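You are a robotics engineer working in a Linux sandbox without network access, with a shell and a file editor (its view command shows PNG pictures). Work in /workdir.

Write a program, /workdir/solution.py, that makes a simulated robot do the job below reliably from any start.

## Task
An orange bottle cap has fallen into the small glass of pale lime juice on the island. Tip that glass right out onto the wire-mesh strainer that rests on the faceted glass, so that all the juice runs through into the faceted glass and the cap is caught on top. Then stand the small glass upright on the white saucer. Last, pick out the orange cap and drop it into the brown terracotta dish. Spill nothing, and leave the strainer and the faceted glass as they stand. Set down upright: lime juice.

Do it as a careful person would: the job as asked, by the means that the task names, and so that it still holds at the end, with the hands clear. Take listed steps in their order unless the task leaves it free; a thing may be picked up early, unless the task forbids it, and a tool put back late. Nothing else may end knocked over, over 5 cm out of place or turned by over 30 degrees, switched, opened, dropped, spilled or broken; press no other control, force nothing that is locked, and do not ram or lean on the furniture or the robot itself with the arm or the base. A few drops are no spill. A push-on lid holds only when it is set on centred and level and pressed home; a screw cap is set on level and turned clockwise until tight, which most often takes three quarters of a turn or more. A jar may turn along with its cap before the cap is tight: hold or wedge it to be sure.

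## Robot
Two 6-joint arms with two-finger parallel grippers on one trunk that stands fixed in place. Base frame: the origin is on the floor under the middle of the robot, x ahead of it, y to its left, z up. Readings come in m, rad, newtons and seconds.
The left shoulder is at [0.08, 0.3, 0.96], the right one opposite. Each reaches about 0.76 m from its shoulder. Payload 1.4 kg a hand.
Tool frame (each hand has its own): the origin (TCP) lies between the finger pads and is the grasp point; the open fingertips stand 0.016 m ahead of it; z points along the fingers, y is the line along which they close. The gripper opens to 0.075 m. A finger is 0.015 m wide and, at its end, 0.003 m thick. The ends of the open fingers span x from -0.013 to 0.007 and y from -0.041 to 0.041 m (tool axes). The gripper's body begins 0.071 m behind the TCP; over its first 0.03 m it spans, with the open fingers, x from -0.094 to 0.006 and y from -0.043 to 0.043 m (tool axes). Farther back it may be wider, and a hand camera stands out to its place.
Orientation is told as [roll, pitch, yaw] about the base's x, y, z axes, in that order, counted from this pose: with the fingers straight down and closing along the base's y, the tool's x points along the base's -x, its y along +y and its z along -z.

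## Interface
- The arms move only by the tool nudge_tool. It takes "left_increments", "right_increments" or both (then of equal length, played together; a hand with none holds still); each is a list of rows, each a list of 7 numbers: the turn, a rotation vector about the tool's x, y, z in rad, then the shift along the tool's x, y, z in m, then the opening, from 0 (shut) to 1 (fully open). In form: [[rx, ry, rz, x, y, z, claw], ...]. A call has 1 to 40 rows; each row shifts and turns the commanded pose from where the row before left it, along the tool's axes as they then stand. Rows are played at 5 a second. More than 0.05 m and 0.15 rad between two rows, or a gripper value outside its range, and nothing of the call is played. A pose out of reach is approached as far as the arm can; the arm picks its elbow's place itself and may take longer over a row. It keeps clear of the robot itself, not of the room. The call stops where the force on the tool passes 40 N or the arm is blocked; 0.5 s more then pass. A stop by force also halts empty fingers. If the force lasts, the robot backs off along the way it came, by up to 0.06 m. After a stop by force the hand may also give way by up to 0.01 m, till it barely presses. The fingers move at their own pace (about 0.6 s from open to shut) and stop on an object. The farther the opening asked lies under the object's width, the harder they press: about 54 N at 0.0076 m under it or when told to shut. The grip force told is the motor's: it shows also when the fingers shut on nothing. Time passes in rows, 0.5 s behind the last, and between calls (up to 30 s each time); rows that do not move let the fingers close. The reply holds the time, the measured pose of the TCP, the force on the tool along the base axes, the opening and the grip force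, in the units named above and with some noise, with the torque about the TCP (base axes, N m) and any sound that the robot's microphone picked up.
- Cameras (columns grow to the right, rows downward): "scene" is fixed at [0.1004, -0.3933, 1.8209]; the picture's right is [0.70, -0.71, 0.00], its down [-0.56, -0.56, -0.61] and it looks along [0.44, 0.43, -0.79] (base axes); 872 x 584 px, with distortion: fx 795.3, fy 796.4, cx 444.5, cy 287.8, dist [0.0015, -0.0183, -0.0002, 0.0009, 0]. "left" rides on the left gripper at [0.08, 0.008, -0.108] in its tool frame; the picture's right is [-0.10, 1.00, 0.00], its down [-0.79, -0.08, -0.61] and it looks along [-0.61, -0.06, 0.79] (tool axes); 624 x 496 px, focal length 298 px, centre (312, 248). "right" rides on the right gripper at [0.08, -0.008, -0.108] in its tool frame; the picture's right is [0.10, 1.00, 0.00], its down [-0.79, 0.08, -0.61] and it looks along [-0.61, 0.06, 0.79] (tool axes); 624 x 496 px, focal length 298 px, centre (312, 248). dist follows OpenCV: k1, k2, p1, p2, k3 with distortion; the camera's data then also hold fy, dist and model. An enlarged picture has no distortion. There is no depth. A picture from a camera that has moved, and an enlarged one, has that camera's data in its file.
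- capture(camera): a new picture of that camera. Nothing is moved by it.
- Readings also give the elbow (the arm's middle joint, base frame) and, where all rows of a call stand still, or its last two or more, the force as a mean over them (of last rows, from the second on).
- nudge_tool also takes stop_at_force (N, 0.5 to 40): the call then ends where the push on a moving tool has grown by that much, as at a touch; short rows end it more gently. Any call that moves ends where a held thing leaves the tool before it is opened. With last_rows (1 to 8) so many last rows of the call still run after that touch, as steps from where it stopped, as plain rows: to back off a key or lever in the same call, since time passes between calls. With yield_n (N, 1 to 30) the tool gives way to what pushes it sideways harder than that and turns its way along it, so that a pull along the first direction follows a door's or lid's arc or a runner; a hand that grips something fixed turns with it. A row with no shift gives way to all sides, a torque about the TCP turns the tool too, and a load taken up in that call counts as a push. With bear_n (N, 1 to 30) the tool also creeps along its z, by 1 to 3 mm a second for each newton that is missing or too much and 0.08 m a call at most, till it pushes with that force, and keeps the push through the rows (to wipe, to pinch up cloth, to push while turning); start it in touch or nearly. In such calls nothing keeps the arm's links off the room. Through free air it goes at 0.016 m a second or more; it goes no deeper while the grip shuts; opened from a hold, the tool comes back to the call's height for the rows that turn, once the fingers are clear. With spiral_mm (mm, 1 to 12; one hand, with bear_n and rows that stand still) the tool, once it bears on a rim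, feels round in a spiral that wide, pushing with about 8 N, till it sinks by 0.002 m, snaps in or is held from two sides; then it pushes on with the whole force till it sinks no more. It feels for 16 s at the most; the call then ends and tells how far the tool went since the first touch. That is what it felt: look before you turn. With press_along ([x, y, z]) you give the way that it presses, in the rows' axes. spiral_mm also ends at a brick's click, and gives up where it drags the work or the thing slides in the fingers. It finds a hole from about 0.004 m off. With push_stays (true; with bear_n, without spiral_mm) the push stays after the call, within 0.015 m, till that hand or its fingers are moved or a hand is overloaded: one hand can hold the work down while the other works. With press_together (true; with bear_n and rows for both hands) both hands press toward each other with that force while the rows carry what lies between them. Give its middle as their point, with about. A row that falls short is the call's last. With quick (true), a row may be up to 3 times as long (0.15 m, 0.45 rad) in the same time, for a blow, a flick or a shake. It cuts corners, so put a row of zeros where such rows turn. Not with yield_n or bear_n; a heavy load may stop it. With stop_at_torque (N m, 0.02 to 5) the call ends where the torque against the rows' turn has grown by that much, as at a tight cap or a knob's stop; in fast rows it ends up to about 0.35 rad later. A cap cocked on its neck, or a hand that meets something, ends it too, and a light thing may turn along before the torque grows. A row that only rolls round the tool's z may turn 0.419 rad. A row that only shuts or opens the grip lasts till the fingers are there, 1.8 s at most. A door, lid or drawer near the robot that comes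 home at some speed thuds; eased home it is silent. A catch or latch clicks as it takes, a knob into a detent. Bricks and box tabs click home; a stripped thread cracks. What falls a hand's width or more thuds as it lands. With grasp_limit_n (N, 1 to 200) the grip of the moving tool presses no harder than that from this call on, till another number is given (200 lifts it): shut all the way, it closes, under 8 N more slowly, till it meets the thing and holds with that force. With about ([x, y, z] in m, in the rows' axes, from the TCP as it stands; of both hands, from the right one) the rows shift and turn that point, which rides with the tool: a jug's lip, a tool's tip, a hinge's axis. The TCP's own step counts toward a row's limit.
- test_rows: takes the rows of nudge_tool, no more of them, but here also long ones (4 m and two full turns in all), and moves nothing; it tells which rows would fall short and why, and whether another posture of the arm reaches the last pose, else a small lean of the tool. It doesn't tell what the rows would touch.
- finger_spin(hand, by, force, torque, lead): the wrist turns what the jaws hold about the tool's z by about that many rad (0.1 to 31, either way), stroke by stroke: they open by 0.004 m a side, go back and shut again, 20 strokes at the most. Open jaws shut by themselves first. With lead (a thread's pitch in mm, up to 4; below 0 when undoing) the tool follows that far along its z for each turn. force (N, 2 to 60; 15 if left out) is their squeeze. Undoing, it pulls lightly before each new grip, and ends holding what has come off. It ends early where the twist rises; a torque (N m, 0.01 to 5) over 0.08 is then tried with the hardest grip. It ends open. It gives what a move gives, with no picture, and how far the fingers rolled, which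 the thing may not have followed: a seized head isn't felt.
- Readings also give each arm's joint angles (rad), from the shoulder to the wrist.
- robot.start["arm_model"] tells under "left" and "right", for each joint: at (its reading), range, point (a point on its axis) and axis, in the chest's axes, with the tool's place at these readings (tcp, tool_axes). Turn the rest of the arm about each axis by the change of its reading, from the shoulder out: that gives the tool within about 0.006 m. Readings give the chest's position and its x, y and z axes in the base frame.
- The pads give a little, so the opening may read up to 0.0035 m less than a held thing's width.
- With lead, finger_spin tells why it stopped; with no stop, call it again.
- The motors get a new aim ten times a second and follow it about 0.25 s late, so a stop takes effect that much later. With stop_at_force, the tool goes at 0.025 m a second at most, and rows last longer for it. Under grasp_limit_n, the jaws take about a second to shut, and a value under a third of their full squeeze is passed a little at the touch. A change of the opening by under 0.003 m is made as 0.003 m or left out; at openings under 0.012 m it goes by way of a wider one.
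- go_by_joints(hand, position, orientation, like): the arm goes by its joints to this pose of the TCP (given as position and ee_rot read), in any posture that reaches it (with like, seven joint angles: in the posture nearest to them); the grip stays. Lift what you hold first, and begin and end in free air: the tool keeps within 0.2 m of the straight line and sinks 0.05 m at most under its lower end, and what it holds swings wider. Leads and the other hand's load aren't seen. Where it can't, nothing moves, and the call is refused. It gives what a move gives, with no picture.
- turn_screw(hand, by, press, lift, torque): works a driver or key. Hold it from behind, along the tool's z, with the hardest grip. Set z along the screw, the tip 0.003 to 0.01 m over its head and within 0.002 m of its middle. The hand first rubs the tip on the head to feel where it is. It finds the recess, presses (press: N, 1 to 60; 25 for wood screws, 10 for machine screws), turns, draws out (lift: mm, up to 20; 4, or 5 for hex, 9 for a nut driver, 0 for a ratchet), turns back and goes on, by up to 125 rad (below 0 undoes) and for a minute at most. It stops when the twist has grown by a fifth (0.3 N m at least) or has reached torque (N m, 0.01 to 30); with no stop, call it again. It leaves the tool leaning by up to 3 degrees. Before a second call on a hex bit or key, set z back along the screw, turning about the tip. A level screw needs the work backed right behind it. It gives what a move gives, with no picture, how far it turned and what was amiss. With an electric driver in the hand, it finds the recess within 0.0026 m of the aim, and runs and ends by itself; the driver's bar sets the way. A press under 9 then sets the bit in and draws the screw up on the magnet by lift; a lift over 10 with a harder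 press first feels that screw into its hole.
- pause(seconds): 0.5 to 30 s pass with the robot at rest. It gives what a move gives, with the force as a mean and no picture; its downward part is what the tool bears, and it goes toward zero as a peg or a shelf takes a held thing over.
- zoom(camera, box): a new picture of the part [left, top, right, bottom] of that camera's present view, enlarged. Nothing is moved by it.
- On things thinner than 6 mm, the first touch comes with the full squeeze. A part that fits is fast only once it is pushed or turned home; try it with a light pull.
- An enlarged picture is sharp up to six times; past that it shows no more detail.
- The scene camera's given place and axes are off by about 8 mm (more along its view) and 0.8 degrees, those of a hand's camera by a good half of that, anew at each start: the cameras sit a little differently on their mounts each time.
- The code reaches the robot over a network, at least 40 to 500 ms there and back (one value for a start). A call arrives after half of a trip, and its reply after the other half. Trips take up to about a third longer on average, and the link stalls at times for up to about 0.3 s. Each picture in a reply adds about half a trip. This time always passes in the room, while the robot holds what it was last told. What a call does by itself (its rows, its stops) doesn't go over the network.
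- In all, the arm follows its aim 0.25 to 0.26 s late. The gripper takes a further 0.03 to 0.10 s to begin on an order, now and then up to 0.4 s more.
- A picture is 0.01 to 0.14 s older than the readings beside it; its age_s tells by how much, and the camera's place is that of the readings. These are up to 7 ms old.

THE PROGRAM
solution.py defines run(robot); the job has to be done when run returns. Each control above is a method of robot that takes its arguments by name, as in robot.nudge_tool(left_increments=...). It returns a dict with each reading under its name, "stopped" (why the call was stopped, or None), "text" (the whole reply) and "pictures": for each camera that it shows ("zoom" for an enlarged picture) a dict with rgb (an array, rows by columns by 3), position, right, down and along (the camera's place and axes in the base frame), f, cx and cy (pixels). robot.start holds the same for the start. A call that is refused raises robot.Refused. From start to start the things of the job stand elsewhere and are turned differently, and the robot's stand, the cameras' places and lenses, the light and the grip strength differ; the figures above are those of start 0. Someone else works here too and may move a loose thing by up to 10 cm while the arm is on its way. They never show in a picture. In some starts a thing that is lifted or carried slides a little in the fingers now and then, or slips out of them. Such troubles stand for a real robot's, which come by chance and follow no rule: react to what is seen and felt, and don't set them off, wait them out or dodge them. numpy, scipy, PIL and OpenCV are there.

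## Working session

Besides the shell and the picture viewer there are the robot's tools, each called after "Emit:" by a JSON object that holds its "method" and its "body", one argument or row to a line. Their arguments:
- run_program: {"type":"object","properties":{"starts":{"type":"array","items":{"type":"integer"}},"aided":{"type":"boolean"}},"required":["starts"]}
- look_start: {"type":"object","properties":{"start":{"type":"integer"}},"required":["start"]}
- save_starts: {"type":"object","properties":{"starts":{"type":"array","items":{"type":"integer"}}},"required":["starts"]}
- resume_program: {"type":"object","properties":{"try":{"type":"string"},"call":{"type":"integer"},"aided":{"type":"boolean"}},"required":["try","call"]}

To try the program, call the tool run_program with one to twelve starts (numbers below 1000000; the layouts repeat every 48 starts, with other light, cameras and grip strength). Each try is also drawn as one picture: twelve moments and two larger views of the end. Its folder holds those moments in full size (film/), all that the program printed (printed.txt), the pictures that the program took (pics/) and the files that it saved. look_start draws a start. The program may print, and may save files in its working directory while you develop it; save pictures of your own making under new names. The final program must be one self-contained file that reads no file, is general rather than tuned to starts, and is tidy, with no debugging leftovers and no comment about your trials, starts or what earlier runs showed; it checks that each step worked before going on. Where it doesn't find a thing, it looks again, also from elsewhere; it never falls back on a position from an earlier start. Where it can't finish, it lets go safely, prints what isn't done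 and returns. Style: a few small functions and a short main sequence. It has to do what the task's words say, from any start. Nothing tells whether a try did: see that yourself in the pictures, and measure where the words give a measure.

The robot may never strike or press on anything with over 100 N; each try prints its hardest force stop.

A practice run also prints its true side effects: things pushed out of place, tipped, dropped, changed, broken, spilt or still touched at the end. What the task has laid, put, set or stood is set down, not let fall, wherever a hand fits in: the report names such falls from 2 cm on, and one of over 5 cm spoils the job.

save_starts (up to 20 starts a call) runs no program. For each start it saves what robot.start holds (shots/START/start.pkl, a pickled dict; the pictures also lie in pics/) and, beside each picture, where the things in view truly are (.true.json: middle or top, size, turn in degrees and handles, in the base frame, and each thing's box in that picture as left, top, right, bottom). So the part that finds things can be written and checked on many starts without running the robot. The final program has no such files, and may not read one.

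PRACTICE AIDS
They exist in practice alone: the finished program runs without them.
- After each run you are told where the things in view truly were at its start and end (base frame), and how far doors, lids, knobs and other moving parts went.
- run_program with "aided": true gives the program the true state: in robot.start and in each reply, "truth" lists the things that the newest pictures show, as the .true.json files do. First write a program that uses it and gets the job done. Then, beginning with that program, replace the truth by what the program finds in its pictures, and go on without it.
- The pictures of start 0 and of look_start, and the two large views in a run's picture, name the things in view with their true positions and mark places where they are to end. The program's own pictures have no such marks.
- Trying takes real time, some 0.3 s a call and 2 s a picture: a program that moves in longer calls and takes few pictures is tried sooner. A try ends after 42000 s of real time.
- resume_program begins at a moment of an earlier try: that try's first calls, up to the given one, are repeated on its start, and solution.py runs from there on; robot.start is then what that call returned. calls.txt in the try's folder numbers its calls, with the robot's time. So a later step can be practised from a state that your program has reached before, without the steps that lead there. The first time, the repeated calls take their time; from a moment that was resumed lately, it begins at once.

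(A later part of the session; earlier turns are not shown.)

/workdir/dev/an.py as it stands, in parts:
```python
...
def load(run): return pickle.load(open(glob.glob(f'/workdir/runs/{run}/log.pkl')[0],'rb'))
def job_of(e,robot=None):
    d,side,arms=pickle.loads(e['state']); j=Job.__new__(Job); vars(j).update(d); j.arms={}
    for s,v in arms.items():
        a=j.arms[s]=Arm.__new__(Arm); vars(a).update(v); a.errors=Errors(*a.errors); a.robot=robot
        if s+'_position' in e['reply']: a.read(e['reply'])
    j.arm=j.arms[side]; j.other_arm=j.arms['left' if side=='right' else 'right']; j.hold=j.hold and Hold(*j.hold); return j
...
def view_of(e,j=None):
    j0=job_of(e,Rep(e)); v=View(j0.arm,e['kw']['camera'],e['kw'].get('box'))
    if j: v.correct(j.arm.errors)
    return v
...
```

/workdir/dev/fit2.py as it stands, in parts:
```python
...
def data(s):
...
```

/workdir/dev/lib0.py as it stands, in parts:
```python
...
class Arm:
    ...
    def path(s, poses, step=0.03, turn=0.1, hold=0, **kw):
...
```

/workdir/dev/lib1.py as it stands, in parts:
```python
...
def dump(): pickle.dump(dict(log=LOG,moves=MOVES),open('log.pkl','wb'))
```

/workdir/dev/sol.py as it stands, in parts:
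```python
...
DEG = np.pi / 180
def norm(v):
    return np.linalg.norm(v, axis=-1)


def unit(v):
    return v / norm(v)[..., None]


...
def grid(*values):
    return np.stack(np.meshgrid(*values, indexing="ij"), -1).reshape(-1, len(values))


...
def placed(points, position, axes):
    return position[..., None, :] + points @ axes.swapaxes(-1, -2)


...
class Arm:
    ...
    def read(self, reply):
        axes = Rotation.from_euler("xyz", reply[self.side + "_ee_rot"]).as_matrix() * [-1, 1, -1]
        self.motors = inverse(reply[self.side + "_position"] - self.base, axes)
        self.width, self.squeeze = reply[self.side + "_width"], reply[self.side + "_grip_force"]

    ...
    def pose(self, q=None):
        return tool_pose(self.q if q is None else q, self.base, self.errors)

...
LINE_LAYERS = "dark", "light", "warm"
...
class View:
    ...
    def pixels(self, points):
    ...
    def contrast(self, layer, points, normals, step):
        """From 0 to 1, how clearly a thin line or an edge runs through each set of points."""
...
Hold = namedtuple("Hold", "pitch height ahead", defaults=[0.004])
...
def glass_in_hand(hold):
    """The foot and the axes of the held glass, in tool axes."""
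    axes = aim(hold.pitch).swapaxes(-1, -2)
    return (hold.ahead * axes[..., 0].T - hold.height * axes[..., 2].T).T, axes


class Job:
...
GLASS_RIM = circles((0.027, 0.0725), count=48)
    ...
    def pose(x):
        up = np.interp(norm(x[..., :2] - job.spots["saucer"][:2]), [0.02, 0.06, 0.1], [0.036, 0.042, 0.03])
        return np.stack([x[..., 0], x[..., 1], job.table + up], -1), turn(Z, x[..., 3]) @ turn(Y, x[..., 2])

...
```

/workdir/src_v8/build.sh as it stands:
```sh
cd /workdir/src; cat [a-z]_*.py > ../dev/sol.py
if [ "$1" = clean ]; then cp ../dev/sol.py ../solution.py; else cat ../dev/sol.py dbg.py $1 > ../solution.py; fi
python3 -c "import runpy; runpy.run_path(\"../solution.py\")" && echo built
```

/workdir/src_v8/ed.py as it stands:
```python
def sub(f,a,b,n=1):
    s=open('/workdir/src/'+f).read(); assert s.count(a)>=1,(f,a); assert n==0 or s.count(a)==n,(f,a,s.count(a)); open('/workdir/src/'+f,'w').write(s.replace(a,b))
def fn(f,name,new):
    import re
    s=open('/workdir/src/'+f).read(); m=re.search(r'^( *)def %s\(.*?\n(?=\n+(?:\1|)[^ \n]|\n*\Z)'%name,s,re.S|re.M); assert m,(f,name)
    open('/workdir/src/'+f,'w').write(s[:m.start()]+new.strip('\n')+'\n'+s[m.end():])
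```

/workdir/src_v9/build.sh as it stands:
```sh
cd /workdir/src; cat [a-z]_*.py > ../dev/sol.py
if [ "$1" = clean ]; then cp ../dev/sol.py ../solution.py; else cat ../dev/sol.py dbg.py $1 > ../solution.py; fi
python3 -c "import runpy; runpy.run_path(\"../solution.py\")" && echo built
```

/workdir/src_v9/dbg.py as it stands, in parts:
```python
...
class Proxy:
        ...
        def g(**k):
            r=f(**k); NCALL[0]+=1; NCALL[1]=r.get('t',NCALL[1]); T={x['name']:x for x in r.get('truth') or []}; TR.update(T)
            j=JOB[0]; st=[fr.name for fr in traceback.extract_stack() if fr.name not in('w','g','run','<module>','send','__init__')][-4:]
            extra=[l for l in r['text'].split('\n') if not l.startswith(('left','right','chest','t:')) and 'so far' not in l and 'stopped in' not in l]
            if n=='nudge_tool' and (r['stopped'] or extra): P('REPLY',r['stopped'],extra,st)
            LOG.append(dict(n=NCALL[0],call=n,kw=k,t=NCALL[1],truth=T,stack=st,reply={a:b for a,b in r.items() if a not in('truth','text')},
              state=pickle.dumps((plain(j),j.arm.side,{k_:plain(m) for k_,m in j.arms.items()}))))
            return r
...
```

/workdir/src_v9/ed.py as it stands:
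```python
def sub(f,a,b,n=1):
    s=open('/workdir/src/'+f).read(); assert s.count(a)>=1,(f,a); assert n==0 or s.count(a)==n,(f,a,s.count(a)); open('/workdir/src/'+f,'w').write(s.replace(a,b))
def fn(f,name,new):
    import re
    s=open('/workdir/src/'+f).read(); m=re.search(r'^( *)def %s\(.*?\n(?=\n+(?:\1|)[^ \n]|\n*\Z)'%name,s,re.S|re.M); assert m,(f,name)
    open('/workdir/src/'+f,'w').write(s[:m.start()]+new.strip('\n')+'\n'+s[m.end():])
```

Emit:
{"method": "run_program", "body": {
  "starts": [1060,1070,1071,1072,1073,1074,1075,1076,1077,1078,1079,1080],
  "aided": true
}}

```text
start 1060: the program ran to its end; ended at 344 s after 170 calls; force stops 0; side effects: none; picture: runs/063_start1060/film.png
truly, at the start (base frame, m): lime juice glass middle [0.463, -0.22, 0.965], turned -91.0 degrees; faceted glass middle [0.429, 0.024, 0.974], turned -100.0 degrees; salt saucer top [0.607, -0.333, 0.935], turned 6.0 degrees; bottle cap middle [0.463, -0.22, 0.947], turned -91.0 degrees; terracotta dish middle [0.437, 0.164, 0.948], turned -61.0 degrees; tea strainer middle [0.474, 0.041, 1.02], turned -160.0 degrees; saucer middle [0.607, -0.333, 0.939], turned 6.0 degrees
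truly, at the end (base frame, m): lime juice glass middle [0.609, -0.335, 0.971], turned -106.0 degrees; faceted glass middle [0.429, 0.024, 0.974], turned -100.0 degrees; bottle cap middle [0.436, 0.163, 0.951], turned -138.0 degrees; terracotta dish middle [0.437, 0.164, 0.948], turned -61.0 degrees
truly, parts that move: right middle island unit door turns from 0 (shut) to 108 (open) degrees: 0 at the start, 0 to 0 on the way, 0 at the end

start 1070: the program ran to its end; ended at 360 s after 160 calls; force stops 0; side effects: none; picture: runs/063_start1070/film.png
truly, at the start (base frame, m): lime juice glass middle [0.483, -0.259, 0.958], turned -88.0 degrees; faceted glass middle [0.459, -0.004, 0.967], turned -135.0 degrees; salt saucer top [0.627, -0.319, 0.928], turned 171.0 degrees; terracotta dish middle [0.609, 0.098, 0.942], turned 135.0 degrees; saucer middle [0.627, -0.319, 0.932], turned 171.0 degrees; tea strainer middle [0.506, -0.017, 1.013], turned 165.0 degrees; top left island unit drawer middle [0.619, 0.527, 0.784], slid to 0.0 (shut 0.0, open 0.475); right middle island unit door middle [0.449, -0.205, 0.514], turned to 0.0 degrees (shut 0.0, open 108.0); left middle island unit door middle [0.438, 0.083, 0.514], turned to 0.0 degrees (shut 0.0, open 108.0)
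truly, at the end (base frame, m): lime juice glass middle [0.628, -0.32, 0.964], turned -95.0 degrees; faceted glass middle [0.459, -0.004, 0.967], turned -135.0 degrees; salt saucer top [0.627, -0.319, 0.928], turned 171.0 degrees; bottle cap middle [0.625, 0.098, 0.944], turned 11.0 degrees; terracotta dish middle [0.609, 0.098, 0.942], turned 135.0 degrees
truly, parts that move: top left island unit drawer slides from 0 (shut) to 475 (open) mm: 0 at the start, 0 to 0 on the way, 0 at the end; right middle island unit door turns from 0 (shut) to 108 (open) degrees: 0 at the start, 0 to 0 on the way, 0 at the end; left middle island unit door turns from 0 (shut) to 108 (open) degrees: 0 at the start, 0 to 0 on the way, 0 at the end

start 1071: the program ran to its end; ended at 381 s after 210 calls; force stops 0; side effects: none; picture: runs/063_start1071/film.png
truly, at the start (base frame, m): lime juice glass middle [0.517, -0.14, 0.952], turned -88.0 degrees; faceted glass middle [0.527, 0.037, 0.961], turned 137.0 degrees; salt saucer top [0.682, -0.226, 0.923], turned -103.0 degrees; bottle cap middle [0.517, -0.14, 0.934], turned -88.0 degrees; terracotta dish middle [0.604, 0.229, 0.936], turned 16.0 degrees; tea strainer middle [0.516, -0.01, 1.008], turned 77.0 degrees; saucer middle [0.682, -0.226, 0.926], turned -103.0 degrees; left middle island unit door middle [0.474, 0.203, 0.509], turned to 0.0 degrees (shut 0.0, open 108.0)
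truly, at the end (base frame, m): lime juice glass middle [0.682, -0.227, 0.959], turned -148.0 degrees; faceted glass middle [0.527, 0.037, 0.961], turned 137.0 degrees; bottle cap middle [0.606, 0.231, 0.934], turned 57.0 degrees; terracotta dish middle [0.604, 0.229, 0.936], turned 16.0 degrees
truly, parts that move: left middle island unit door turns from 0 (shut) to 108 (open) degrees: 0 at the start, 0 to 0 on the way, 0 at the end; right middle island unit door turns from 0 (shut) to 108 (open) degrees: 0 at the start, 0 to 0 on the way, 0 at the end
Trouble: the glass slid down in the fingers.

start 1072: the program ran to its end; ended at 310 s after 183 calls; force stops 0; side effects: none; picture: runs/063_start1072/film.png
truly, at the start (base frame, m): lime juice glass middle [0.471, -0.253, 0.958], turned -83.0 degrees; faceted glass middle [0.424, -0.114, 0.967], turned 88.0 degrees; salt saucer top [0.643, -0.221, 0.928], turned -85.0 degrees; terracotta dish middle [0.531, 0.136, 0.942], turned -24.0 degrees; tea strainer middle [0.381, -0.137, 1.013], turned 28.0 degrees; saucer middle [0.643, -0.221, 0.932], turned -85.0 degrees; right middle island unit door middle [0.434, -0.201, 0.514], turned to 0.0 degrees (shut 0.0, open 108.0); top left island unit drawer middle [0.547, 0.542, 0.785], slid to 0.0 (shut 0.0, open 0.475)
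truly, at the end (base frame, m): lime juice glass middle [0.643, -0.221, 0.964], turned -83.0 degrees; faceted glass middle [0.424, -0.114, 0.967], turned 88.0 degrees; salt saucer top [0.643, -0.221, 0.928], turned -85.0 degrees; bottle cap middle [0.516, 0.128, 0.944], turned -148.0 degrees; terracotta dish middle [0.531, 0.136, 0.942], turned -24.0 degrees
truly, parts that move: right middle island unit door turns from 0 (shut) to 108 (open) degrees: 0 at the start, 0 to 0 on the way, 0 at the end; top left island unit drawer slides from 0 (shut) to 475 (open) mm: 0 at the start, 0 to 0 on the way, 0 at the end

start 1073: the program ran to its end; ended at 280 s after 149 calls; force stops 0; side effects: none; picture: runs/063_start1073/film.png
truly, at the start (base frame, m): lime juice glass middle [0.546, -0.28, 0.959], turned -88.0 degrees; faceted glass middle [0.52, -0.093, 0.968], turned 168.0 degrees; salt saucer top [0.693, -0.382, 0.93], turned 88.0 degrees; bottle cap middle [0.546, -0.28, 0.941], turned -88.0 degrees; terracotta dish middle [0.517, 0.242, 0.943], turned 72.0 degrees; tea strainer middle [0.535, -0.139, 1.015], turned 108.0 degrees; saucer middle [0.693, -0.382, 0.933], turned 88.0 degrees; right middle island unit door middle [0.513, -0.225, 0.516], turned to 0.0 degrees (shut 0.0, open 108.0); top left island unit drawer middle [0.692, 0.504, 0.786], slid to 0.0 (shut 0.0, open 0.475)
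truly, at the end (base frame, m): lime juice glass middle [0.692, -0.382, 0.966], turned -112.0 degrees; faceted glass middle [0.52, -0.093, 0.968], turned 168.0 degrees; bottle cap middle [0.514, 0.241, 0.946], turned -126.0 degrees; terracotta dish middle [0.517, 0.242, 0.943], turned 72.0 degrees
truly, parts that move: right middle island unit door turns from 0 (shut) to 108 (open) degrees: 0 at the start, 0 to 0 on the way, 0 at the end; top left island unit drawer slides from 0 (shut) to 475 (open) mm: 0 at the start, 0 to 0 on the way, 0 at the end

start 1074: the program ran to its end; ended at 303 s after 147 calls; force stops 0; side effects: none; picture: runs/063_start1074/film.png
truly, at the start (base frame, m): lime juice glass middle [0.537, -0.298, 0.964], turned -84.0 degrees; faceted glass middle [0.484, -0.053, 0.973], turned 174.0 degrees; salt saucer top [0.697, -0.336, 0.934], turned -130.0 degrees; bottle cap middle [0.537, -0.298, 0.945], turned -84.0 degrees; terracotta dish middle [0.453, 0.208, 0.947], turned -81.0 degrees; tea strainer middle [0.503, -0.097, 1.019], turned 114.0 degrees; top left island unit drawer middle [0.626, 0.495, 0.79], slid to 0.0 (shut 0.0, open 0.475); saucer middle [0.697, -0.336, 0.938], turned -130.0 degrees; right middle island unit door middle [0.501, -0.245, 0.52], turned to 0.0 degrees (shut 0.0, open 108.0); second left island unit drawer middle [0.626, 0.495, 0.646], slid to 0.0 (shut 0.0, open 0.475)
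truly, at the end (base frame, m): lime juice glass middle [0.696, -0.337, 0.97], turned -87.0 degrees; faceted glass middle [0.484, -0.053, 0.973], turned 174.0 degrees; bottle cap middle [0.45, 0.219, 0.95], turned -128.0 degrees; terracotta dish middle [0.453, 0.208, 0.947], turned -81.0 degrees
truly, parts that move: top left island unit drawer slides from 0 (shut) to 475 (open) mm: 0 at the start, 0 to 0 on the way, 0 at the end; right middle island unit door turns from 0 (shut) to 108 (open) degrees: 0 at the start, 0 to 0 on the way, 0 at the end; second left island unit drawer slides from 0 (shut) to 475 (open) mm: 0 at the start, 0 to 0 on the way, 0 at the end; right island unit drawer slides from 0 (shut) to 475 (open) mm: 0 at the start, 0 to 0 on the way, 0 at the end

start 1075: the program ran to its end; ended at 448 s after 230 calls; force stops 0; side effects: none; picture: runs/063_start1075/film.png
truly, at the start (base frame, m): lime juice glass middle [0.511, -0.16, 0.964], turned -88.0 degrees; faceted glass middle [0.477, 0.184, 0.973], turned 42.0 degrees; salt saucer top [0.655, -0.139, 0.935], turned 125.0 degrees; bottle cap middle [0.51, -0.16, 0.947], turned -88.0 degrees; terracotta dish middle [0.612, 0.18, 0.948], turned 180.0 degrees; tea strainer middle [0.431, 0.199, 1.02], turned -19.0 degrees; saucer middle [0.655, -0.139, 0.938], turned 125.0 degrees; left middle island unit door middle [0.47, 0.183, 0.521], turned to 0.0 degrees (shut 0.0, open 108.0); right middle island unit door middle [0.478, -0.105, 0.521], turned to 0.0 degrees (shut 0.0, open 108.0)
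truly, at the end (base frame, m): lime juice glass middle [0.654, -0.14, 0.971], turned -103.0 degrees; faceted glass middle [0.477, 0.184, 0.973], turned 42.0 degrees; bottle cap middle [0.619, 0.177, 0.946], turned 47.0 degrees; terracotta dish middle [0.612, 0.18, 0.948], turned 180.0 degrees; tea strainer middle [0.43, 0.196, 1.02], turned -17.0 degrees
truly, parts that move: left middle island unit door turns from 0 (shut) to 108 (open) degrees: 0 at the start, 0 to 0 on the way, 0 at the end; right middle island unit door turns from 0 (shut) to 108 (open) degrees: 0 at the start, 0 to 0 on the way, 0 at the end
Trouble: the glass slid down in the fingers.

start 1076: the program ran to its end; ended at 344 s after 192 calls; force stops 0; side effects: none; picture: runs/063_start1076/film.png
truly, at the start (base frame, m): lime juice glass middle [0.521, -0.304, 0.959], turned -92.0 degrees; faceted glass middle [0.578, -0.166, 0.968], turned -12.0 degrees; salt saucer top [0.682, -0.388, 0.929], turned 36.0 degrees; bottle cap middle [0.521, -0.304, 0.941], turned -92.0 degrees; terracotta dish middle [0.656, 0.04, 0.943], turned -84.0 degrees; tea strainer middle [0.563, -0.12, 1.015], turned -72.0 degrees; saucer middle [0.682, -0.388, 0.933], turned 36.0 degrees; right middle island unit door middle [0.491, -0.247, 0.516], turned to 0.0 degrees (shut 0.0, open 108.0); top left island unit drawer middle [0.71, 0.471, 0.786], slid to 0.0 (shut 0.0, open 0.475)
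truly, at the end (base frame, m): lime juice glass middle [0.683, -0.389, 0.965], turned -110.0 degrees; faceted glass middle [0.578, -0.166, 0.968], turned -12.0 degrees; bottle cap middle [0.654, 0.05, 0.945], turned -67.0 degrees; terracotta dish middle [0.656, 0.04, 0.943], turned -84.0 degrees
truly, parts that move: right middle island unit door turns from 0 (shut) to 108 (open) degrees: 0 at the start, 0 to 0 on the way, 0 at the end; top left island unit drawer slides from 0 (shut) to 475 (open) mm: 0 at the start, 0 to 0 on the way, 0 at the end
Trouble: the glass slid down in the fingers.

start 1077: the program ran to its end; ended at 277 s after 159 calls; force stops 0; side effects: none; picture: runs/063_start1077/film.png
truly, at the start (base frame, m): lime juice glass middle [0.425, -0.171, 0.951], turned -90.0 degrees; faceted glass middle [0.445, -0.021, 0.96], turned 47.0 degrees; salt saucer top [0.605, -0.202, 0.921], turned -17.0 degrees; bottle cap middle [0.425, -0.171, 0.933], turned -90.0 degrees; terracotta dish middle [0.539, 0.235, 0.934], turned 69.0 degrees; tea strainer middle [0.398, -0.01, 1.006], turned -13.0 degrees; right island unit drawer middle [0.594, -0.551, 0.778], slid to 0.0 (shut 0.0, open 0.475)
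truly, at the end (base frame, m): lime juice glass middle [0.604, -0.202, 0.957], turned -94.0 degrees; faceted glass middle [0.445, -0.021, 0.96], turned 47.0 degrees; bottle cap middle [0.536, 0.237, 0.937], turned -129.0 degrees; terracotta dish middle [0.539, 0.235, 0.934], turned 69.0 degrees
truly, parts that move: right island unit drawer slides from 0 (shut) to 475 (open) mm: 0 at the start, 0 to 0 on the way, 0 at the end; right middle island unit door turns from 0 (shut) to 108 (open) degrees: 0 at the start, 0 to 0 on the way, 0 at the end; top left island unit drawer slides from 0 (shut) to 475 (open) mm: 0 at the start, 0 to 0 on the way, 0 at the end

start 1078: the program ran to its end; ended at 384 s after 217 calls; force stops 0; side effects: none; picture: runs/063_start1078/film.png
truly, at the start (base frame, m): lime juice glass middle [0.444, -0.228, 0.956], turned -94.0 degrees; faceted glass middle [0.536, -0.006, 0.965], turned -15.0 degrees; salt saucer top [0.63, -0.162, 0.926], turned -178.0 degrees; bottle cap middle [0.444, -0.228, 0.938], turned -94.0 degrees; terracotta dish middle [0.518, 0.277, 0.94], turned -11.0 degrees; tea strainer middle [0.523, 0.04, 1.012], turned -75.0 degrees
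truly, at the end (base frame, m): lime juice glass middle [0.629, -0.162, 0.962], turned -88.0 degrees; faceted glass middle [0.536, -0.006, 0.965], turned -15.0 degrees; bottle cap middle [0.5, 0.271, 0.942], turned -145.0 degrees; terracotta dish middle [0.518, 0.277, 0.94], turned -11.0 degrees
truly, parts that move: right middle island unit door turns from 0 (shut) to 108 (open) degrees: 0 at the start, 0 to 0 on the way, 0 at the end; top left island unit drawer slides from 0 (shut) to 475 (open) mm: 0 at the start, 0 to 0 on the way, 0 at the end
Trouble: the strainer is out of reach.

start 1079: the program ran to its end; ended at 493 s after 269 calls; force stops 0; side effects: none; picture: runs/063_start1079/film.png
truly, at the start (base frame, m): lime juice glass middle [0.566, -0.098, 0.961], turned -91.0 degrees; faceted glass middle [0.544, 0.212, 0.97], turned -4.0 degrees; salt saucer top [0.749, -0.053, 0.931], turned -18.0 degrees; terracotta dish middle [0.665, 0.208, 0.945], turned 92.0 degrees; tea strainer middle [0.523, 0.256, 1.017], turned -64.0 degrees; right island unit drawer middle [0.725, -0.482, 0.788], slid to 0.0 (shut 0.0, open 0.475); left middle island unit door middle [0.543, 0.246, 0.518], turned to 0.0 degrees (shut 0.0, open 108.0); saucer middle [0.749, -0.053, 0.935], turned -18.0 degrees
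truly, at the end (base frame, m): lime juice glass middle [0.756, -0.065, 0.967], turned -107.0 degrees; faceted glass middle [0.544, 0.212, 0.97], turned -4.0 degrees; salt saucer top [0.749, -0.053, 0.931], turned -18.0 degrees; bottle cap middle [0.653, 0.213, 0.947], turned 121.0 degrees; terracotta dish middle [0.665, 0.208, 0.945], turned 92.0 degrees; tea strainer middle [0.521, 0.255, 1.017], turned -67.0 degrees
truly, parts that move: right island unit drawer slides from 0 (shut) to 475 (open) mm: 0 at the start, 0 to 0 on the way, 0 at the end; left middle island unit door turns from 0 (shut) to 108 (open) degrees: 0 at the start, 0 to 0 on the way, 0 at the end; right middle island unit door turns from 0 (shut) to 108 (open) degrees: 0 at the start, 0 to 0 on the way, 0 at the end

start 1080: the program ran to its end; ended at 362 s after 214 calls; force stops 0; side effects: none; picture: runs/063_start1080/film.png
truly, at the start (base frame, m): lime juice glass middle [0.545, -0.276, 0.951], turned -89.0 degrees; faceted glass middle [0.665, -0.055, 0.96], turned 104.0 degrees; salt saucer top [0.693, -0.255, 0.921], turned 165.0 degrees; bottle cap middle [0.545, -0.276, 0.933], turned -89.0 degrees; terracotta dish middle [0.545, 0.193, 0.935], turned 169.0 degrees; saucer middle [0.693, -0.255, 0.925], turned 165.0 degrees; tea strainer middle [0.63, -0.089, 1.006], turned 44.0 degrees; top left island unit drawer middle [0.705, 0.506, 0.778], slid to 0.0 (shut 0.0, open 0.475); right middle island unit door middle [0.513, -0.22, 0.507], turned to 0.0 degrees (shut 0.0, open 108.0); second left island unit drawer middle [0.705, 0.506, 0.633], slid to 0.0 (shut 0.0, open 0.475)
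truly, at the end (base frame, m): lime juice glass middle [0.693, -0.255, 0.957], turned -97.0 degrees; faceted glass middle [0.665, -0.055, 0.96], turned 104.0 degrees; salt saucer top [0.693, -0.255, 0.921], turned 165.0 degrees; bottle cap middle [0.546, 0.199, 0.933], turned 89.0 degrees; terracotta dish middle [0.545, 0.193, 0.935], turned 169.0 degrees
truly, parts that move: top left island unit drawer slides from 0 (shut) to 475 (open) mm: 0 at the start, 0 to 0 on the way, 0 at the end; right middle island unit door turns from 0 (shut) to 108 (open) degrees: 0 at the start, 0 to 0 on the way, 0 at the end; second left island unit drawer slides from 0 (shut) to 475 (open) mm: 0 at the start, 0 to 0 on the way, 0 at the end
Trouble: stopped in row 11 (right hand): the held thing left the tool; the commanded pose is now the measured one.
```

```bash
cd /workdir/runs; for s in 1078 1080 1060; do echo == $s; grep -v -e adjust -e 'calibrate (' 063_start$s/dbg.txt | cut -c1-190 | tail -n +5; done
```

```text
== 1078
[32 66s] pour_rank 0
[32 66s] pour_rank 0
[32 66s] pour_rank 0
[39 74s] still_there glass True
[53 91s] take_glass (10, 0.0578)
[59 107s] still_there strainer True
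[62 110s] gauge_hold 14 36 -3 (was 10 33) fit [ 1. -3.] 36 true [-3. -1.] 39
[67 117s] still_there strainer True
[70 120s] gauge_hold 16 39 -8 (was 14 36) fit [ 5. -7.] 38 true [-3. -1.] 42
[71 124s] strain_juice TROUBLE the strainer is out of reach
[75 136s] recover None
[76 136s] pour_rank 0
[83 148s] set_down None
[86 152s] search glass True
[86 152s] put_aside None
[92 160s] still_there glass True
[104 176s] take_glass (10, 0.059)
[110 190s] still_there strainer True
[113 194s] gauge_hold 9 32 3 (was 10 33) fit [-4.  2.] 40 true [-4.  2.] 40
[128 243s] strain_juice None
[137 256s] set_down None
[140 260s] search glass True
[140 260s] put_aside None
[145 268s] still_there glass True
[153 278s] take_glass (31, 0.0576)
[158 285s] still_there saucer True
[161 291s] set_down None
[165 298s] search glass True
[167 298s] search saucer True
[167 298s] stand_on_saucer None
[171 298s] spot_cap dish [-3.6  5.8 77. ]
[173 298s] spot_cap strainer [-3.6  5.8 77. ]
[184 321s] measure_cap at [-4.8 -2.3 76.5] axis 82 el 1 true [-6. -2. 77.] axis 82 tilt 90
[184 321s] plan_pinch left margin 4.0 w 34.3 held [11.  -0.  14.7] pitch 49 tilt -1 skew 0
[184 321s] plan_pinch right margin 3.7 w 32.4 held [11.  -0.  15.4] pitch 45 tilt -1 skew 0
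[184 321s] plan_pinch right margin 3.7 w 32.4 held [11.  -0.  15.4] pitch 45 tilt -1 skew 0
[198 348s] take_cap 0.023
[204 361s] still_there dish True
[214 383s] release_cap None
[217 383s] spot_cap dish [-43.5 287.8  21.5]
== 1080
[32 64s] pour_rank 10
[32 64s] pour_rank 2
[32 64s] pour_rank 2
[36 71s] still_there glass True
[46 84s] take_glass (10, 0.0585)
[55 101s] still_there strainer True
[58 104s] gauge_hold 10 34 4 (was 10 33) fit [-3.  3.] 39 true [-3.  4.] 40
[75 148s] strain_juice None
[82 158s] set_down None
[86 163s] search glass True
[86 163s] put_aside None
[93 171s] still_there glass False
[97 177s] search glass True
[102 184s] still_there glass True
[110 194s] take_glass (31, 0.0585)
[112 198s] REPLY stopped in row 11 (right hand): the held thing left the tool; the commanded pose is now the measured one [] ['stand_on_saucer', 'approach', 'travel', 'play']
[112 198s] stand_on_saucer TROUBLE stopped in row 11 (right hand): the held thing left the tool; the commanded pose is now the measured one
[119 210s] recover None
[129 226s] fit_glass tilt 1 toward 39 true tilt 0 err [-4.   0.7 -1. ] guess err [-11.9  25.5  14. ]
[138 251s] still_there glass True
[146 260s] take_glass (31, 0.0577)
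[153 267s] still_there saucer True
[158 274s] set_down None
[163 282s] search glass True
[165 282s] search saucer True
[165 282s] stand_on_saucer None
[169 282s] spot_cap dish [-2.4 -0.1 77. ]
[171 282s] spot_cap strainer [-4.  -0.1 77. ]
[183 304s] measure_cap at [-2.8 -4.8 73.3] axis 75 el 89 true [-1. -5. 73.] axis 155 tilt 180
[183 304s] plan_pinch left margin -2.3 w 39.4 held [12.1 -0.  13.8] pitch 22 tilt -1 skew 88
[183 304s] plan_pinch right margin -0.5 w 38.8 held [ 9.5  0.  16.9] pitch 36 tilt -3 skew 86
[183 304s] plan_pinch right margin -0.5 w 38.8 held [ 9.5  0.  16.9] pitch 36 tilt -3 skew 86
[196 332s] take_cap 0.0316
[203 343s] still_there dish True
[211 361s] release_cap None
[214 361s] spot_cap dish [-118.5  261.9   21.5]
== 1060
[32 76s] pour_rank 0
[32 76s] pour_rank 0
[32 76s] pour_rank 0
[39 86s] still_there glass True
[52 106s] take_glass (10, 0.0577)
[61 128s] still_there strainer True
[64 132s] gauge_hold 9 32 7 (was 10 33) fit [-5.  6.] 40 true [-3.  6.] 40
[81 189s] strain_juice None
[84 189s] search strainer True
[90 203s] set_down None
[94 208s] search glass True
[94 208s] put_aside None
[101 219s] still_there glass True
[110 233s] take_glass (31, 0.0574)
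[116 242s] still_there saucer True
[120 250s] set_down None
[123 255s] search glass True
[125 255s] search saucer True
[125 255s] stand_on_saucer None
[128 255s] search strainer True
[131 255s] spot_cap dish [-8.4 10.1 77. ]
[133 255s] spot_cap strainer [-7.7  9.9 77. ]
[143 284s] measure_cap at [-0.4 -3.8 77.8] axis 107 el 6 true [-2. -3. 77.] axis 109 tilt 90
[143 284s] plan_pinch left margin 5.4 w 35.7 held [ 8.9  0.  16.5] pitch 58 tilt -6 skew 0
[143 284s] plan_pinch right margin 5.4 w 35.3 held [ 8.7  0.  16.9] pitch 58 tilt -6 skew 0
[143 284s] plan_pinch right margin 5.4 w 35.3 held [ 8.7  0.  16.9] pitch 58 tilt -6 skew 0
[153 312s] take_cap 0.0235
[158 322s] still_there dish True
[165 341s] release_cap None
[168 341s] search strainer True
[170 341s] spot_cap dish [  0.7 150.   21.5]
```

```bash
cd /workdir/dev && python an.py 063_start1078 39 72; cat > t2.py <<'E'
from an import *
from PIL import Image
L=load('063_start1078'); ims=[]
for e,h in zip([e for e in L if e['call']=='zoom' and 'gauge_hold' in e['stack']],[(14,36,-3),(16,39,-8),(9,32,3)]):
    j=job_of(e); v=view_of(e); im=v.data['rgb'].copy()
    for hh,c in ((j.hold,(0,255,0)),(Hold(h[0]*DEG,h[1]/1e3,h[2]/1e3),(255,0,0))):
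        f,A=glass_in_hand(hh)
        for p in v.pixels(placed(placed(GLASS_RIM,f,A),*j.arm.pose())): cv2.circle(im,p.astype(int),1,c,-1)
    ims.append(im)
Image.fromarray(np.hstack(ims)).save('m.png')
E
python t2.py
```

```text
40 76s follow/play w75.0 G [ -92 -222   36] tilt 0 cap [ -92 -222   18] 0
41 77s follow/play w75.0 G [ -92 -222   36] tilt 0 cap [ -92 -222   18] 0
42 79s follow/play w75.0 G [ -92 -222   36] tilt 0 cap [ -92 -222   18] 0
43 80s follow/play w75.0 G [ -92 -222   36] tilt 0 cap [ -92 -222   18] 0
44 81s settle/play w75.0 G [ -92 -222   36] tilt 0 cap [ -92 -222   18] 0
45 82s settle/play w75.0 G [ -92 -222   36] tilt 0 cap [ -92 -222   18] 0
46 83s settle/play w75.0 G [ -92 -222   36] tilt 0 cap [ -92 -222   18] 0
47 84s settle/play w75.0 G [ -92 -222   36] tilt 0 cap [ -92 -222   18] 0
48 85s settle/play w75.0 G [ -92 -222   36] tilt 0 cap [ -92 -222   18] 0
49 87s take_g/grip w57.8 G [ -92 -221   36] tilt 0 cap [ -92 -220   18] 0
50 88s take_g/grip w57.8 G [ -92 -221   36] tilt 0 cap [ -92 -220   18] 0
51 90s take_g/play w57.8 G [-102 -224   47] tilt 2 err [-1 -1  0] 0 cap [-101 -222   29] 2
52 90s settle/play w57.8 G [ -97 -223   53] tilt 1 err [-2 -1  1] 0 cap [ -95 -221   35] 1
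53 91s settle/play w57.8 G [ -96 -222   56] tilt 0 err [-2  0  0] 0 cap [ -93 -220   38] 0
54 96s travel/play w57.8 G [-93 -86  55] tilt 2 err [-3 -1  1] 0 cap [-90 -83  37] 2
55 97s settle/play w57.8 G [-93 -86  74] tilt 2 err [-2 -1  0] -1 cap [-90 -82  56] 2
56 106s travel/play w57.8 G [  9 -49 162] tilt 18 err [-3 -3  2] -1 cap [  9 -50 145] 12
57 107s settle/play w57.8 G [ 11 -49 161] tilt 19 err [-3 -4  1] 0 cap [ 12 -50 144] 12
60 110s follow/play w57.8 G [ 14 -54 145] tilt 39 err [-2 -4  2] -1
63 114s poise/play w57.8 G [ 13 -47 156] tilt 20 err [0 4 1] 2
64 116s travel/play w57.8 G [ 11 -45 170] tilt 22 err [0 3 3] 2
65 117s settle/play w57.8 G [ 11 -44 168] tilt 22 err [1 4 2] 2
68 120s follow/play w57.8 G [ 12 -48 148] tilt 42 err [0 4 1] 2
71 124s poise/play w57.8 G [ 10 -42 164] tilt 22 err [2 9 4] 3
72 126s attemp/recove w57.8 G [ 10 -42 164] tilt 22 err [2 9 4] 3
```

View /workdir/dev/m.png

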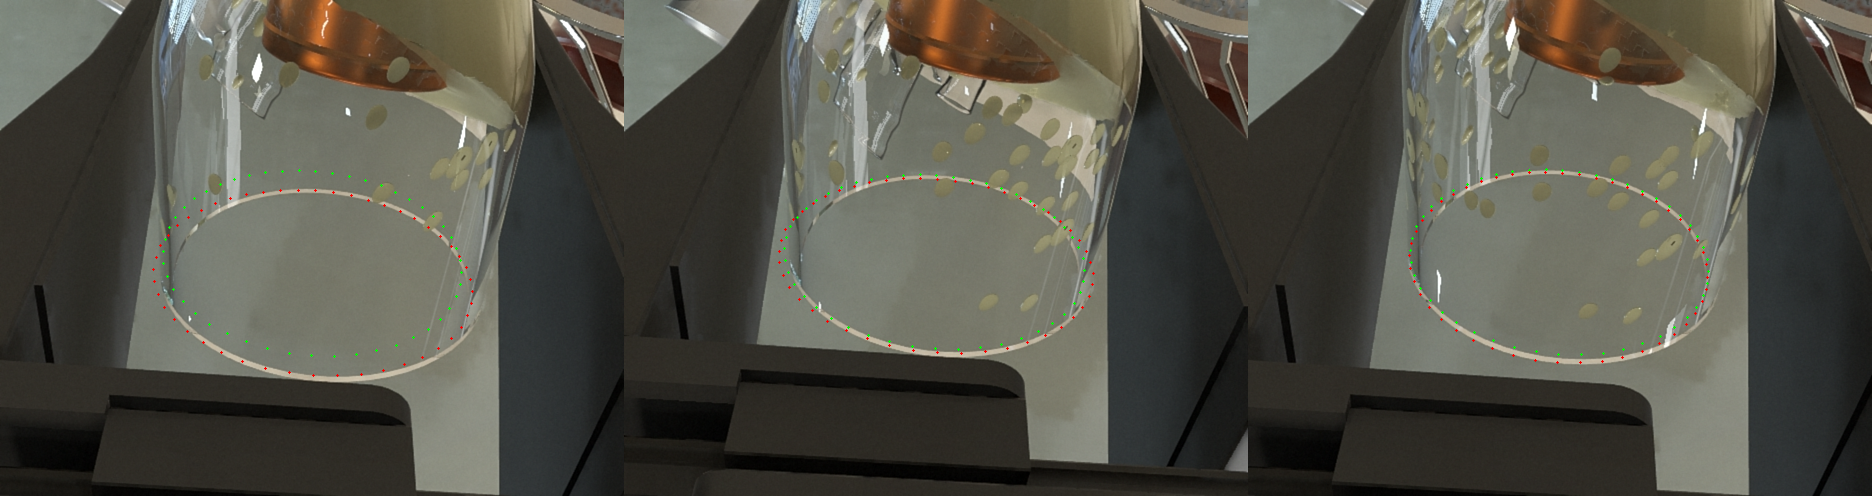

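```bash
cd /workdir/dev && cat > t3.py <<'E'
from an import *
import os
D=[]
for d in sorted(glob.glob('/workdir/runs/0[4-6]*')):
    if not os.path.exists(d+'/log.pkl') or 'gauge_hold' not in open(d+'/dbg.txt').read(): continue
    L=load(d[14:]); TR={}
    for e in L:
        TR.update(e['truth'])
        if e['call']=='zoom' and 'gauge_hold' in e['stack'] and 'lime juice glass' in TR and 'faceted glass' in TR:
            D.append((d[14:],e,dict(TR)))
pickle.dump(D,open('gauge.pkl','wb')); print(len(D))
E
python t3.py; cat > t4.py <<'E'
from an import *
D=pickle.load(open('gauge.pkl','rb'))
def gauge(job,view,W,side=0,ar=0.012):
    def rim(x):
        foot, axes = glass_in_hand(Hold(*x.T[:3]))
        return placed(placed(GLASS_RIM, foot + x[..., 3:] * Y, axes), *job.arm.pose())
    expected = np.array([*job.hold, 0])
    best, reach = expected + [[0, 0.011, 0.002, 0]], [0.33, 0.017, ar, 0]
    for step in (0.001, 0.0004):
        steps = step * np.array([35, 1, 1, 1])
        tries = np.concatenate(best[:, None] + grid(*map(span, reach, steps)))
        points = rim(tries)
        normals = unit(np.cross(np.gradient(points, axis=1), points - view.place))
        scores = sum(view.contrast(layer, points, normals, step) for layer in LINE_LAYERS)
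        best, reach = tries[np.argsort(W(tries - expected) - scores)[:20]], steps
    return Hold(*best[0, :3])
Ws=[lambda d:norm(d*[0.1,2,2,0]),lambda d:norm(d*[0.1,2,8,0]),lambda d:norm(d*[0.1,2,16,0]),lambda d:norm(d*[0.1,2,0,0])+(d[:,2]/0.02)**2]
for name,e,TR in D:
    j=job_of(e); v=view_of(e); p,R=j.arm.pose(); g=TR['lime juice glass']
    true=((np.array(g['centre'])-TR['faceted glass']['centre']+0.045*Z+j.foot('strainer')-p)@R)
    o=name[:3]+' '+name[9:]
    for h in [j.hold]+[gauge(j,v,W) for W in Ws]:
        f,A=glass_in_hand(h); er=(f+0.036*A[:,2]-true)*1e3
        o+=' | %3.0f %3.0f %3.0f'%(er[0],er[2],np.arccos(R[2]@A[:,2])/DEG-g['tilt'])
    print(o,flush=True)
E
timeout 570 python t4.py
```

```text
73
043 1000 |  -2   7  -0 |  -2   3   1 |  -3   4   2 |  -3   4   2 |  -3   4   2
043 1005 |  -6  -3  -3 |  -5   2   1 |  -5   2   1 |  -2   0  -0 |  -3   1   1
043 1005 |  -5   1   0 |  -5   1   0 |  -5   1   0 |  -5   1   0 |  -5   1   0
043 1007 | -29   1  -2 |  -1  -0  -0 |  -1  -0  -0 |  -7   4   2 |  -7   4   2
043 1007 |  -1  -0   0 |  -0  -1  -1 |  -0  -1  -1 |  -1  -0  -0 |  -0  -1  -1
043 1009 |   1   3  -0 |  -5   1   2 |  -5   1   2 |  -5   1   2 |  -5   1   2
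043 1009 |  -6   2   1 |  -7   2   2 |  -7   2   2 |  -7   2   2 |  -7   2   2
048 1000 |  -3   4  -1 |  -5   1   1 |  -6   1   1 |  -7   2   2 |  -6   2   1
048 1005 |  -6  -2  -2 |  -3   1   0 |  -3   1   0 |   0  -1  -1 |  -3   1   0
048 1005 |  -3   1   0 |  -2   0  -0 |  -2   0  -0 |  -3   1   0 |  -2   0  -0
048 1007 | -28   2  -1 |   1  -1  -0 |  -0  -0   0 |  -5   3   2 |  -5   3   2
048 1007 |   2  -1  -0 |   2  -0  -0 |   2  -0  -0 |   2  -1  -0 |   2  -0  -0
048 1008 |  -2   1  -0 |  -2   1   1 |  -2   1   1 |  -2   1   1 |  -2   1   1
048 1009 |  -2   3   1 |  -2  -1   1 |  -2  -1   1 |  -7   2   3 |  -3  -0   1
048 1010 |  -6   4  -1 |  -1   1   0 |  -1   1   0 |  -3   2   1 |  -3   2   1
048 1010 |   0   3   1 |  -1   3   1 |  -1   3   2 |  -0   3   1 |  -0   3   1
049 1005 |   1  -2  -0 |  -4   2   1 |  -4   1   1 |  -2   1   1 |  -2   1   1
049 1005 |  -5   2   2 |  -6   3   2 |  -6   3   2 |  -6   3   2 |  -6   3   2
049 12 |  -0   3  -1 |   2   4  -1 |   3   4  -1 |   3   4  -1 |   3   4  -1
049 24 |  -2   2  -0 |  -3  -0   1 |  -3  -0   1 |  -5   1   2 |  -5   1   2
050 1012 |  -3  -2   0 |  -4   0   1 |  -4   0   1 |  -4   0   1 |  -4   0   1
050 1013 |   4  -2  -1 |  -2   0  -1 |   1  -1  -2 |   2  -1  -2 |   1  -1  -2
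050 1013 |  -2   1  -0 |  -5   2   2 |  -5   2   2 |  -4   1   2 |  -5   2   2
050 1013 |  -6   3   2 |  -6   3   1 |  -5   3   1 |  -5   3   1 |  -5   3   1
050 1014 |  -3  -0  -0 |  -2   2  -0 |   0   1  -1 |   0   1  -1 |   0   1  -1
050 1015 |   1   1  -0 |  -1   3   1 |   1   1  -0 |   1   1  -0 |   1   2  -0
050 1016 |  -1   3  -1 |  -2   0  -0 |  -3   1  -0 |  -3   1  -0 |  -3   1  -0
050 1017 |   1  -3  -0 |  -1  -0  -0 |  -1  -0  -0 |   1  -2  -1 |  -1  -0  -0
050 1018 |   0   8   1 |  -1   1   1 |  -1   1   1 |  -2   2   1 |  -2   2   1
050 1018 |  -1   1   1 |  -1   1   1 |  -1   1   1 |  -1   1   1 |  -1   1   1
050 1019 |   2   3  -0 |  -3   1   2 |  -3   1   2 |  -3   1   2 |  -3   1   2
050 1019 |  -4   0   3 |  -4   1   3 |  -4   1   3 |  -3   0   3 |  -4   1   3
050 1020 |  -3  -4   0 |  -2  -4   0 |  -2  -4   0 |  -2  -4   0 |  -2  -4   0
050 1021 |  -0   3  -0 |   1  -2  -0 |  -1  -1   0 |  -3   1   1 |  -3   1   1
052 1025 |  -3  -3  -4 |  -2   1  -2 |  -2   1  -2 |  -0  -0  -2 |  -1   0  -2
052 1025 |  -2   1  -2 |  -1  -0   0 |  -1  -0   0 |  -2  -0   0 |  -1  -0   0
052 1029 |  -2   1  -1 |  -1   1  -0 |  -1   1  -0 |  -1   1  -0 |  -1   1  -0
052 1033 |  -3   1   2 |  -0  -2  -0 |  -1  -2   0 |  -2  -1   1 |  -2  -1   1
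052 1033 |  -0  -1  -0 |  -1  -1  -0 |  -1  -1  -0 |  -0  -1  -0 |  -1  -1  -0
057 1043 |   1   4  -1 |   1   2   0 |   1   2   0 |  -1   3   1 |   1   2   0
059 1047 |   2   1   1 |  -5   2   4 |  -5   2   4 |  -5   2   4 |  -5   2   4
059 1047 |  -4   2   4 |  -4   2   4 |  -4   2   4 |  -4   2   4 |  -4   2   4
059 1051 |  -1   1   0 |  -2  -2   1 |  -8   1   3 |  -8   1   3 |  -8   1   3
062 1058 |   1   1  -0 |   2  -2  -1 |   0  -1  -0 |  -0  -1  -0 |   0  -1  -0
062 1059 |  -1  -2   0 |  -1  -1  -0 |  -1  -1  -0 |  -0  -1  -1 |  -1  -1  -0
062 1060 |   1  -4  -1 |  -0  -1  -1 |   2  -2  -1 |   2  -2  -1 |   2  -2  -1
062 1061 |   2  -0  -1 |  -1  -0  -1 |  -1  -0  -1 |  -1  -0  -1 |  -1  -0  -1
062 1062 |  -2  -2  -3 |  -4   0   1 |  -3  -0   0 |  -1  -1  -0 |  -3  -0   0
062 1063 |  -2   4  -0 |  -4   1   2 |  -4   1   2 |  -5   2   3 |  -5   2   3
062 1064 |   1  -0  -0 |  -3   0   1 |  -3   0   1 |  -3  -0   1 |  -3   0   1
062 1065 |  -4  -1  -0 |  -3   0   1 |  -3   0   1 |  -2  -0   0 |  -3   0   1
062 1066 |  -1   5   0 |   3  -2  -1 |   1  -1   0 |  -0   0   1 |  -0   0   1
062 1066 |   1  -2  -1 |   3  -2  -2 |   3  -2  -2 |   2  -2  -1 |   3  -2  -2
062 1067 |   1   1   0 |  -0  -0  -0 |  -2   0   0 |  -2   0   0 |  -0  -0  -0
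062 1068 |  -4  -0  -0 |  -2  -1   1 |  -2  -1   1 |  -3  -1   1 |  -2  -1   1
062 1069 |   1   4  -0 |  -1   1   1 |  -2   1   2 |  -4   2   2 |  -2   1   2
063 1060 |  -0  -2  -1 |  -2   0   0 |  -0  -1  -1 |  -0  -1  -1 |  -0  -1  -1
063 1070 |  -1  -2  -0 |  -5   2   2 |  -3   1   1 |  -2   0   0 |  -2   0   0
063 1070 |  -5   2   1 |  -4   1   1 |  -4   1   1 |  -5   2   1 |  -4   1   1
063 1071 |  -6  -1  -1 |  -3   3   2 |  -3   3   2 |  -3   3   2 |  -3   3   2
063 1071 |  -4   2   3 |  -3   3   1 |  -3   3   1 |  -3   3   1 |  -3   3   1
063 1072 |  -2  -0  -1 |  -5   3   1 |  -4   2   1 |  -4   2   1 |  -4   2   1
063 1072 |  -5   2   2 |  -5   2   2 |  -5   2   2 |  -5   2   2 |  -5   2   2
063 1073 |  -2   3  -0 |  -1   1   0 |  -2   1   0 |  -2   1   0 |  -2   1   0
063 1074 |  -2  -0   0 |  -1  -1   0 |  -2  -1   1 |  -2  -0   1 |  -1  -1   1
063 1075 |  -2   3  -0 |  -2  -0   1 |  -5   2   2 |  -6   2   2 |  -6   2   2
063 1076 |  -2  -1  -0 |   1  -1  -0 |   1  -1  -0 |   1  -1  -0 |   1  -1  -0
063 1077 |  -1  -1   0 |  -3  -1   0 |  -2  -2   0 |  -2  -1  -0 |  -2  -2   0
063 1078 |  -1   5   1 |   3  -2  -2 |  -1   0  -1 |  -3   2  -0 |  -3   2  -0
063 1078 |   4  -2  -2 |   8  -6  -4 |   4  -3  -2 |   3  -2  -2 |   4  -3  -2
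063 1078 |   1   1  -0 |  -0   0   0 |  -0   0   0 |  -1   1   1 |  -0   0   0
063 1079 |  -3   0   2 |  -4   1   2 |  -4   1   2 |  -3   0   2 |  -4   1   2
063 1080 |  -1  -1  -0 |   0  -1  -0 |   0  -1  -0 |  -0  -1   0 |   0  -1  -0
```

```bash
cd /workdir/dev && sed -i 's/^Ws=.*/Ws=[lambda d,w=w:norm(d*w) for w in ([0.1,2,2,0],[0.1,2,5,0],[0.1,4,5,0],[0.1,6,8,0])]/' t4.py && timeout 570 python t4.py > g.txt; python - <<'E'
import numpy as np
R=[l.split('|') for l in open('/workdir/dev/g.txt')]
A=np.array([[list(map(float,c.split())) for c in r[2:]] for r in R]); n=np.hypot(A[...,0]+1.5,A[...,1])
print(np.sqrt((n**2).mean(0)).round(2), n.max(0).round(1))
for r,m in zip(R,n):
    if m.max()>5: print('|'.join(r).strip())
E
```

```text
[3.14 2.83 2.78 2.91] [11.2  6.3  6.3  6.8]
043 1007 | -29   1  -2 |  -1  -0  -0 |  -1  -0  -0 |  -1  -0  -0 |  -7   4   2
043 1009 |  -6   2   1 |  -7   2   2 |  -7   2   2 |  -7   2   2 |  -7   2   2
049 1005 |  -5   2   2 |  -6   3   2 |  -6   3   2 |  -6   3   2 |  -6   3   2
049 12 |  -0   3  -1 |   2   4  -1 |   2   4  -1 |   2   4  -1 |   2   4  -1
050 1013 |  -6   3   2 |  -6   3   1 |  -5   3   1 |  -5   3   1 |  -5   3   1
063 1078 |   4  -2  -2 |   8  -6  -4 |   4  -3  -2 |   4  -3  -2 |   4  -3  -2
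```

```bash
cd /workdir/src && python -c "
from ed import *
sub('f_glass.py','* [0.1, 2, 2, 0])','* [0.1, 3, 5, 0])')" && sh build.sh clean && rm -rf ../src_v10 && cp -r ../src ../src_v10 && cd .. && wc -l solution.py && awk 'length>120{print FILENAME": "FNR}' solution.py; python - <<'E'
import ast,re
s=open('/workdir/solution.py').read(); t=ast.parse(s)
names=set()
for n in ast.walk(t):
    if isinstance(n,(ast.FunctionDef,ast.ClassDef)): names.add(n.name)
    if isinstance(n,ast.Name) and isinstance(n.ctx,ast.Store): names.add(n.id)
print([n for n in names if len(re.findall(r'\b'+n+r'\b',s))<2])
print(re.findall(r'.*(?:truth|open\(|pickle|trial|debug).*',s))
E
grep -n '#' solution.py | cut -c1-140
```

```text
built
1358 solution.py
[]
[]
14:# ------------------------------------------------------------------ geometry
71:# ------------------------------------------------------------------ the arms
81:# A finger from its tip to its root, in tool axes: z, the x of its sloping edge, its thickness.
86:# What the readings get wrong, and how large each part tends to be.
142:        self.heading = np.zeros(6)  # the way each joint was last driven, from -1 to 1
143:        self.slack = np.zeros(6)    # where each motor stands in its backlash, from -1 to 1
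144:        self.lag = np.zeros(6)      # how far the joints have fallen behind their commands
229:# ------------------------------------------------------------------ pictures
231:# Each thing: its radius and height, those of its hollow's floor, the layer of a picture in which
232:# it stands out, and the points whose outline is looked for, counted from the middle of its top.
379:# ------------------------------------------------------------------ the workplace
382:# Kinds of posture to look from: near and far, with the wrist straight, bent and rolled.
388:# A hold on the glass: the fingers' pitch, their height over its foot, and how far its middle lies ahead.
410:        self.edge = 0.0, X  # the island's top lies where point @ edge[1] > edge[0]
411:        self.spots = {}     # where each thing stands, with z = 0
412:        self.handle = 0.0   # the bearing of the strainer's handle
413:        self.scene = None   # the latest view of the island with the glass standing and the hands away
414:        self.hold = None    # while the glass is held: the hold on it
415:        self.width = 0.0    # the opening at which the fingers took the glass
416:        self.loose = False  # the emptied glass has left the fingers and not been seen standing since
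417:        self.cap = None     # while the cap is held: its middle and axis, in tool axes
418:        self.pickup = None  # the postures by which the held thing was taken
419:        self.misses = 0     # each miss or slip makes the next pinch on the cap a little deeper
546:# ------------------------------------------------------------------ finding things
755:# ------------------------------------------------------------------ the glass
760:# With the hand tipped up, the last hold sets the glass down foot first, and so reaches the farthest.
762:# Ways to pour, best first: the last tilt in degrees, the lip's height over the ring, and how far
763:# it stays short of the ring's middle.
766:RING_HEIGHT = 0.0315  # over the floor of the strainer
986:# ------------------------------------------------------------------ the cap
989:CAP_LEAST = 0.012  # fingers that shut further than this do not hold the cap
1189:# ------------------------------------------------------------------ a fallen glass
1191:BELLY = 0.031  # the height at which the glass is widest
1294:# ------------------------------------------------------------------ the job
```

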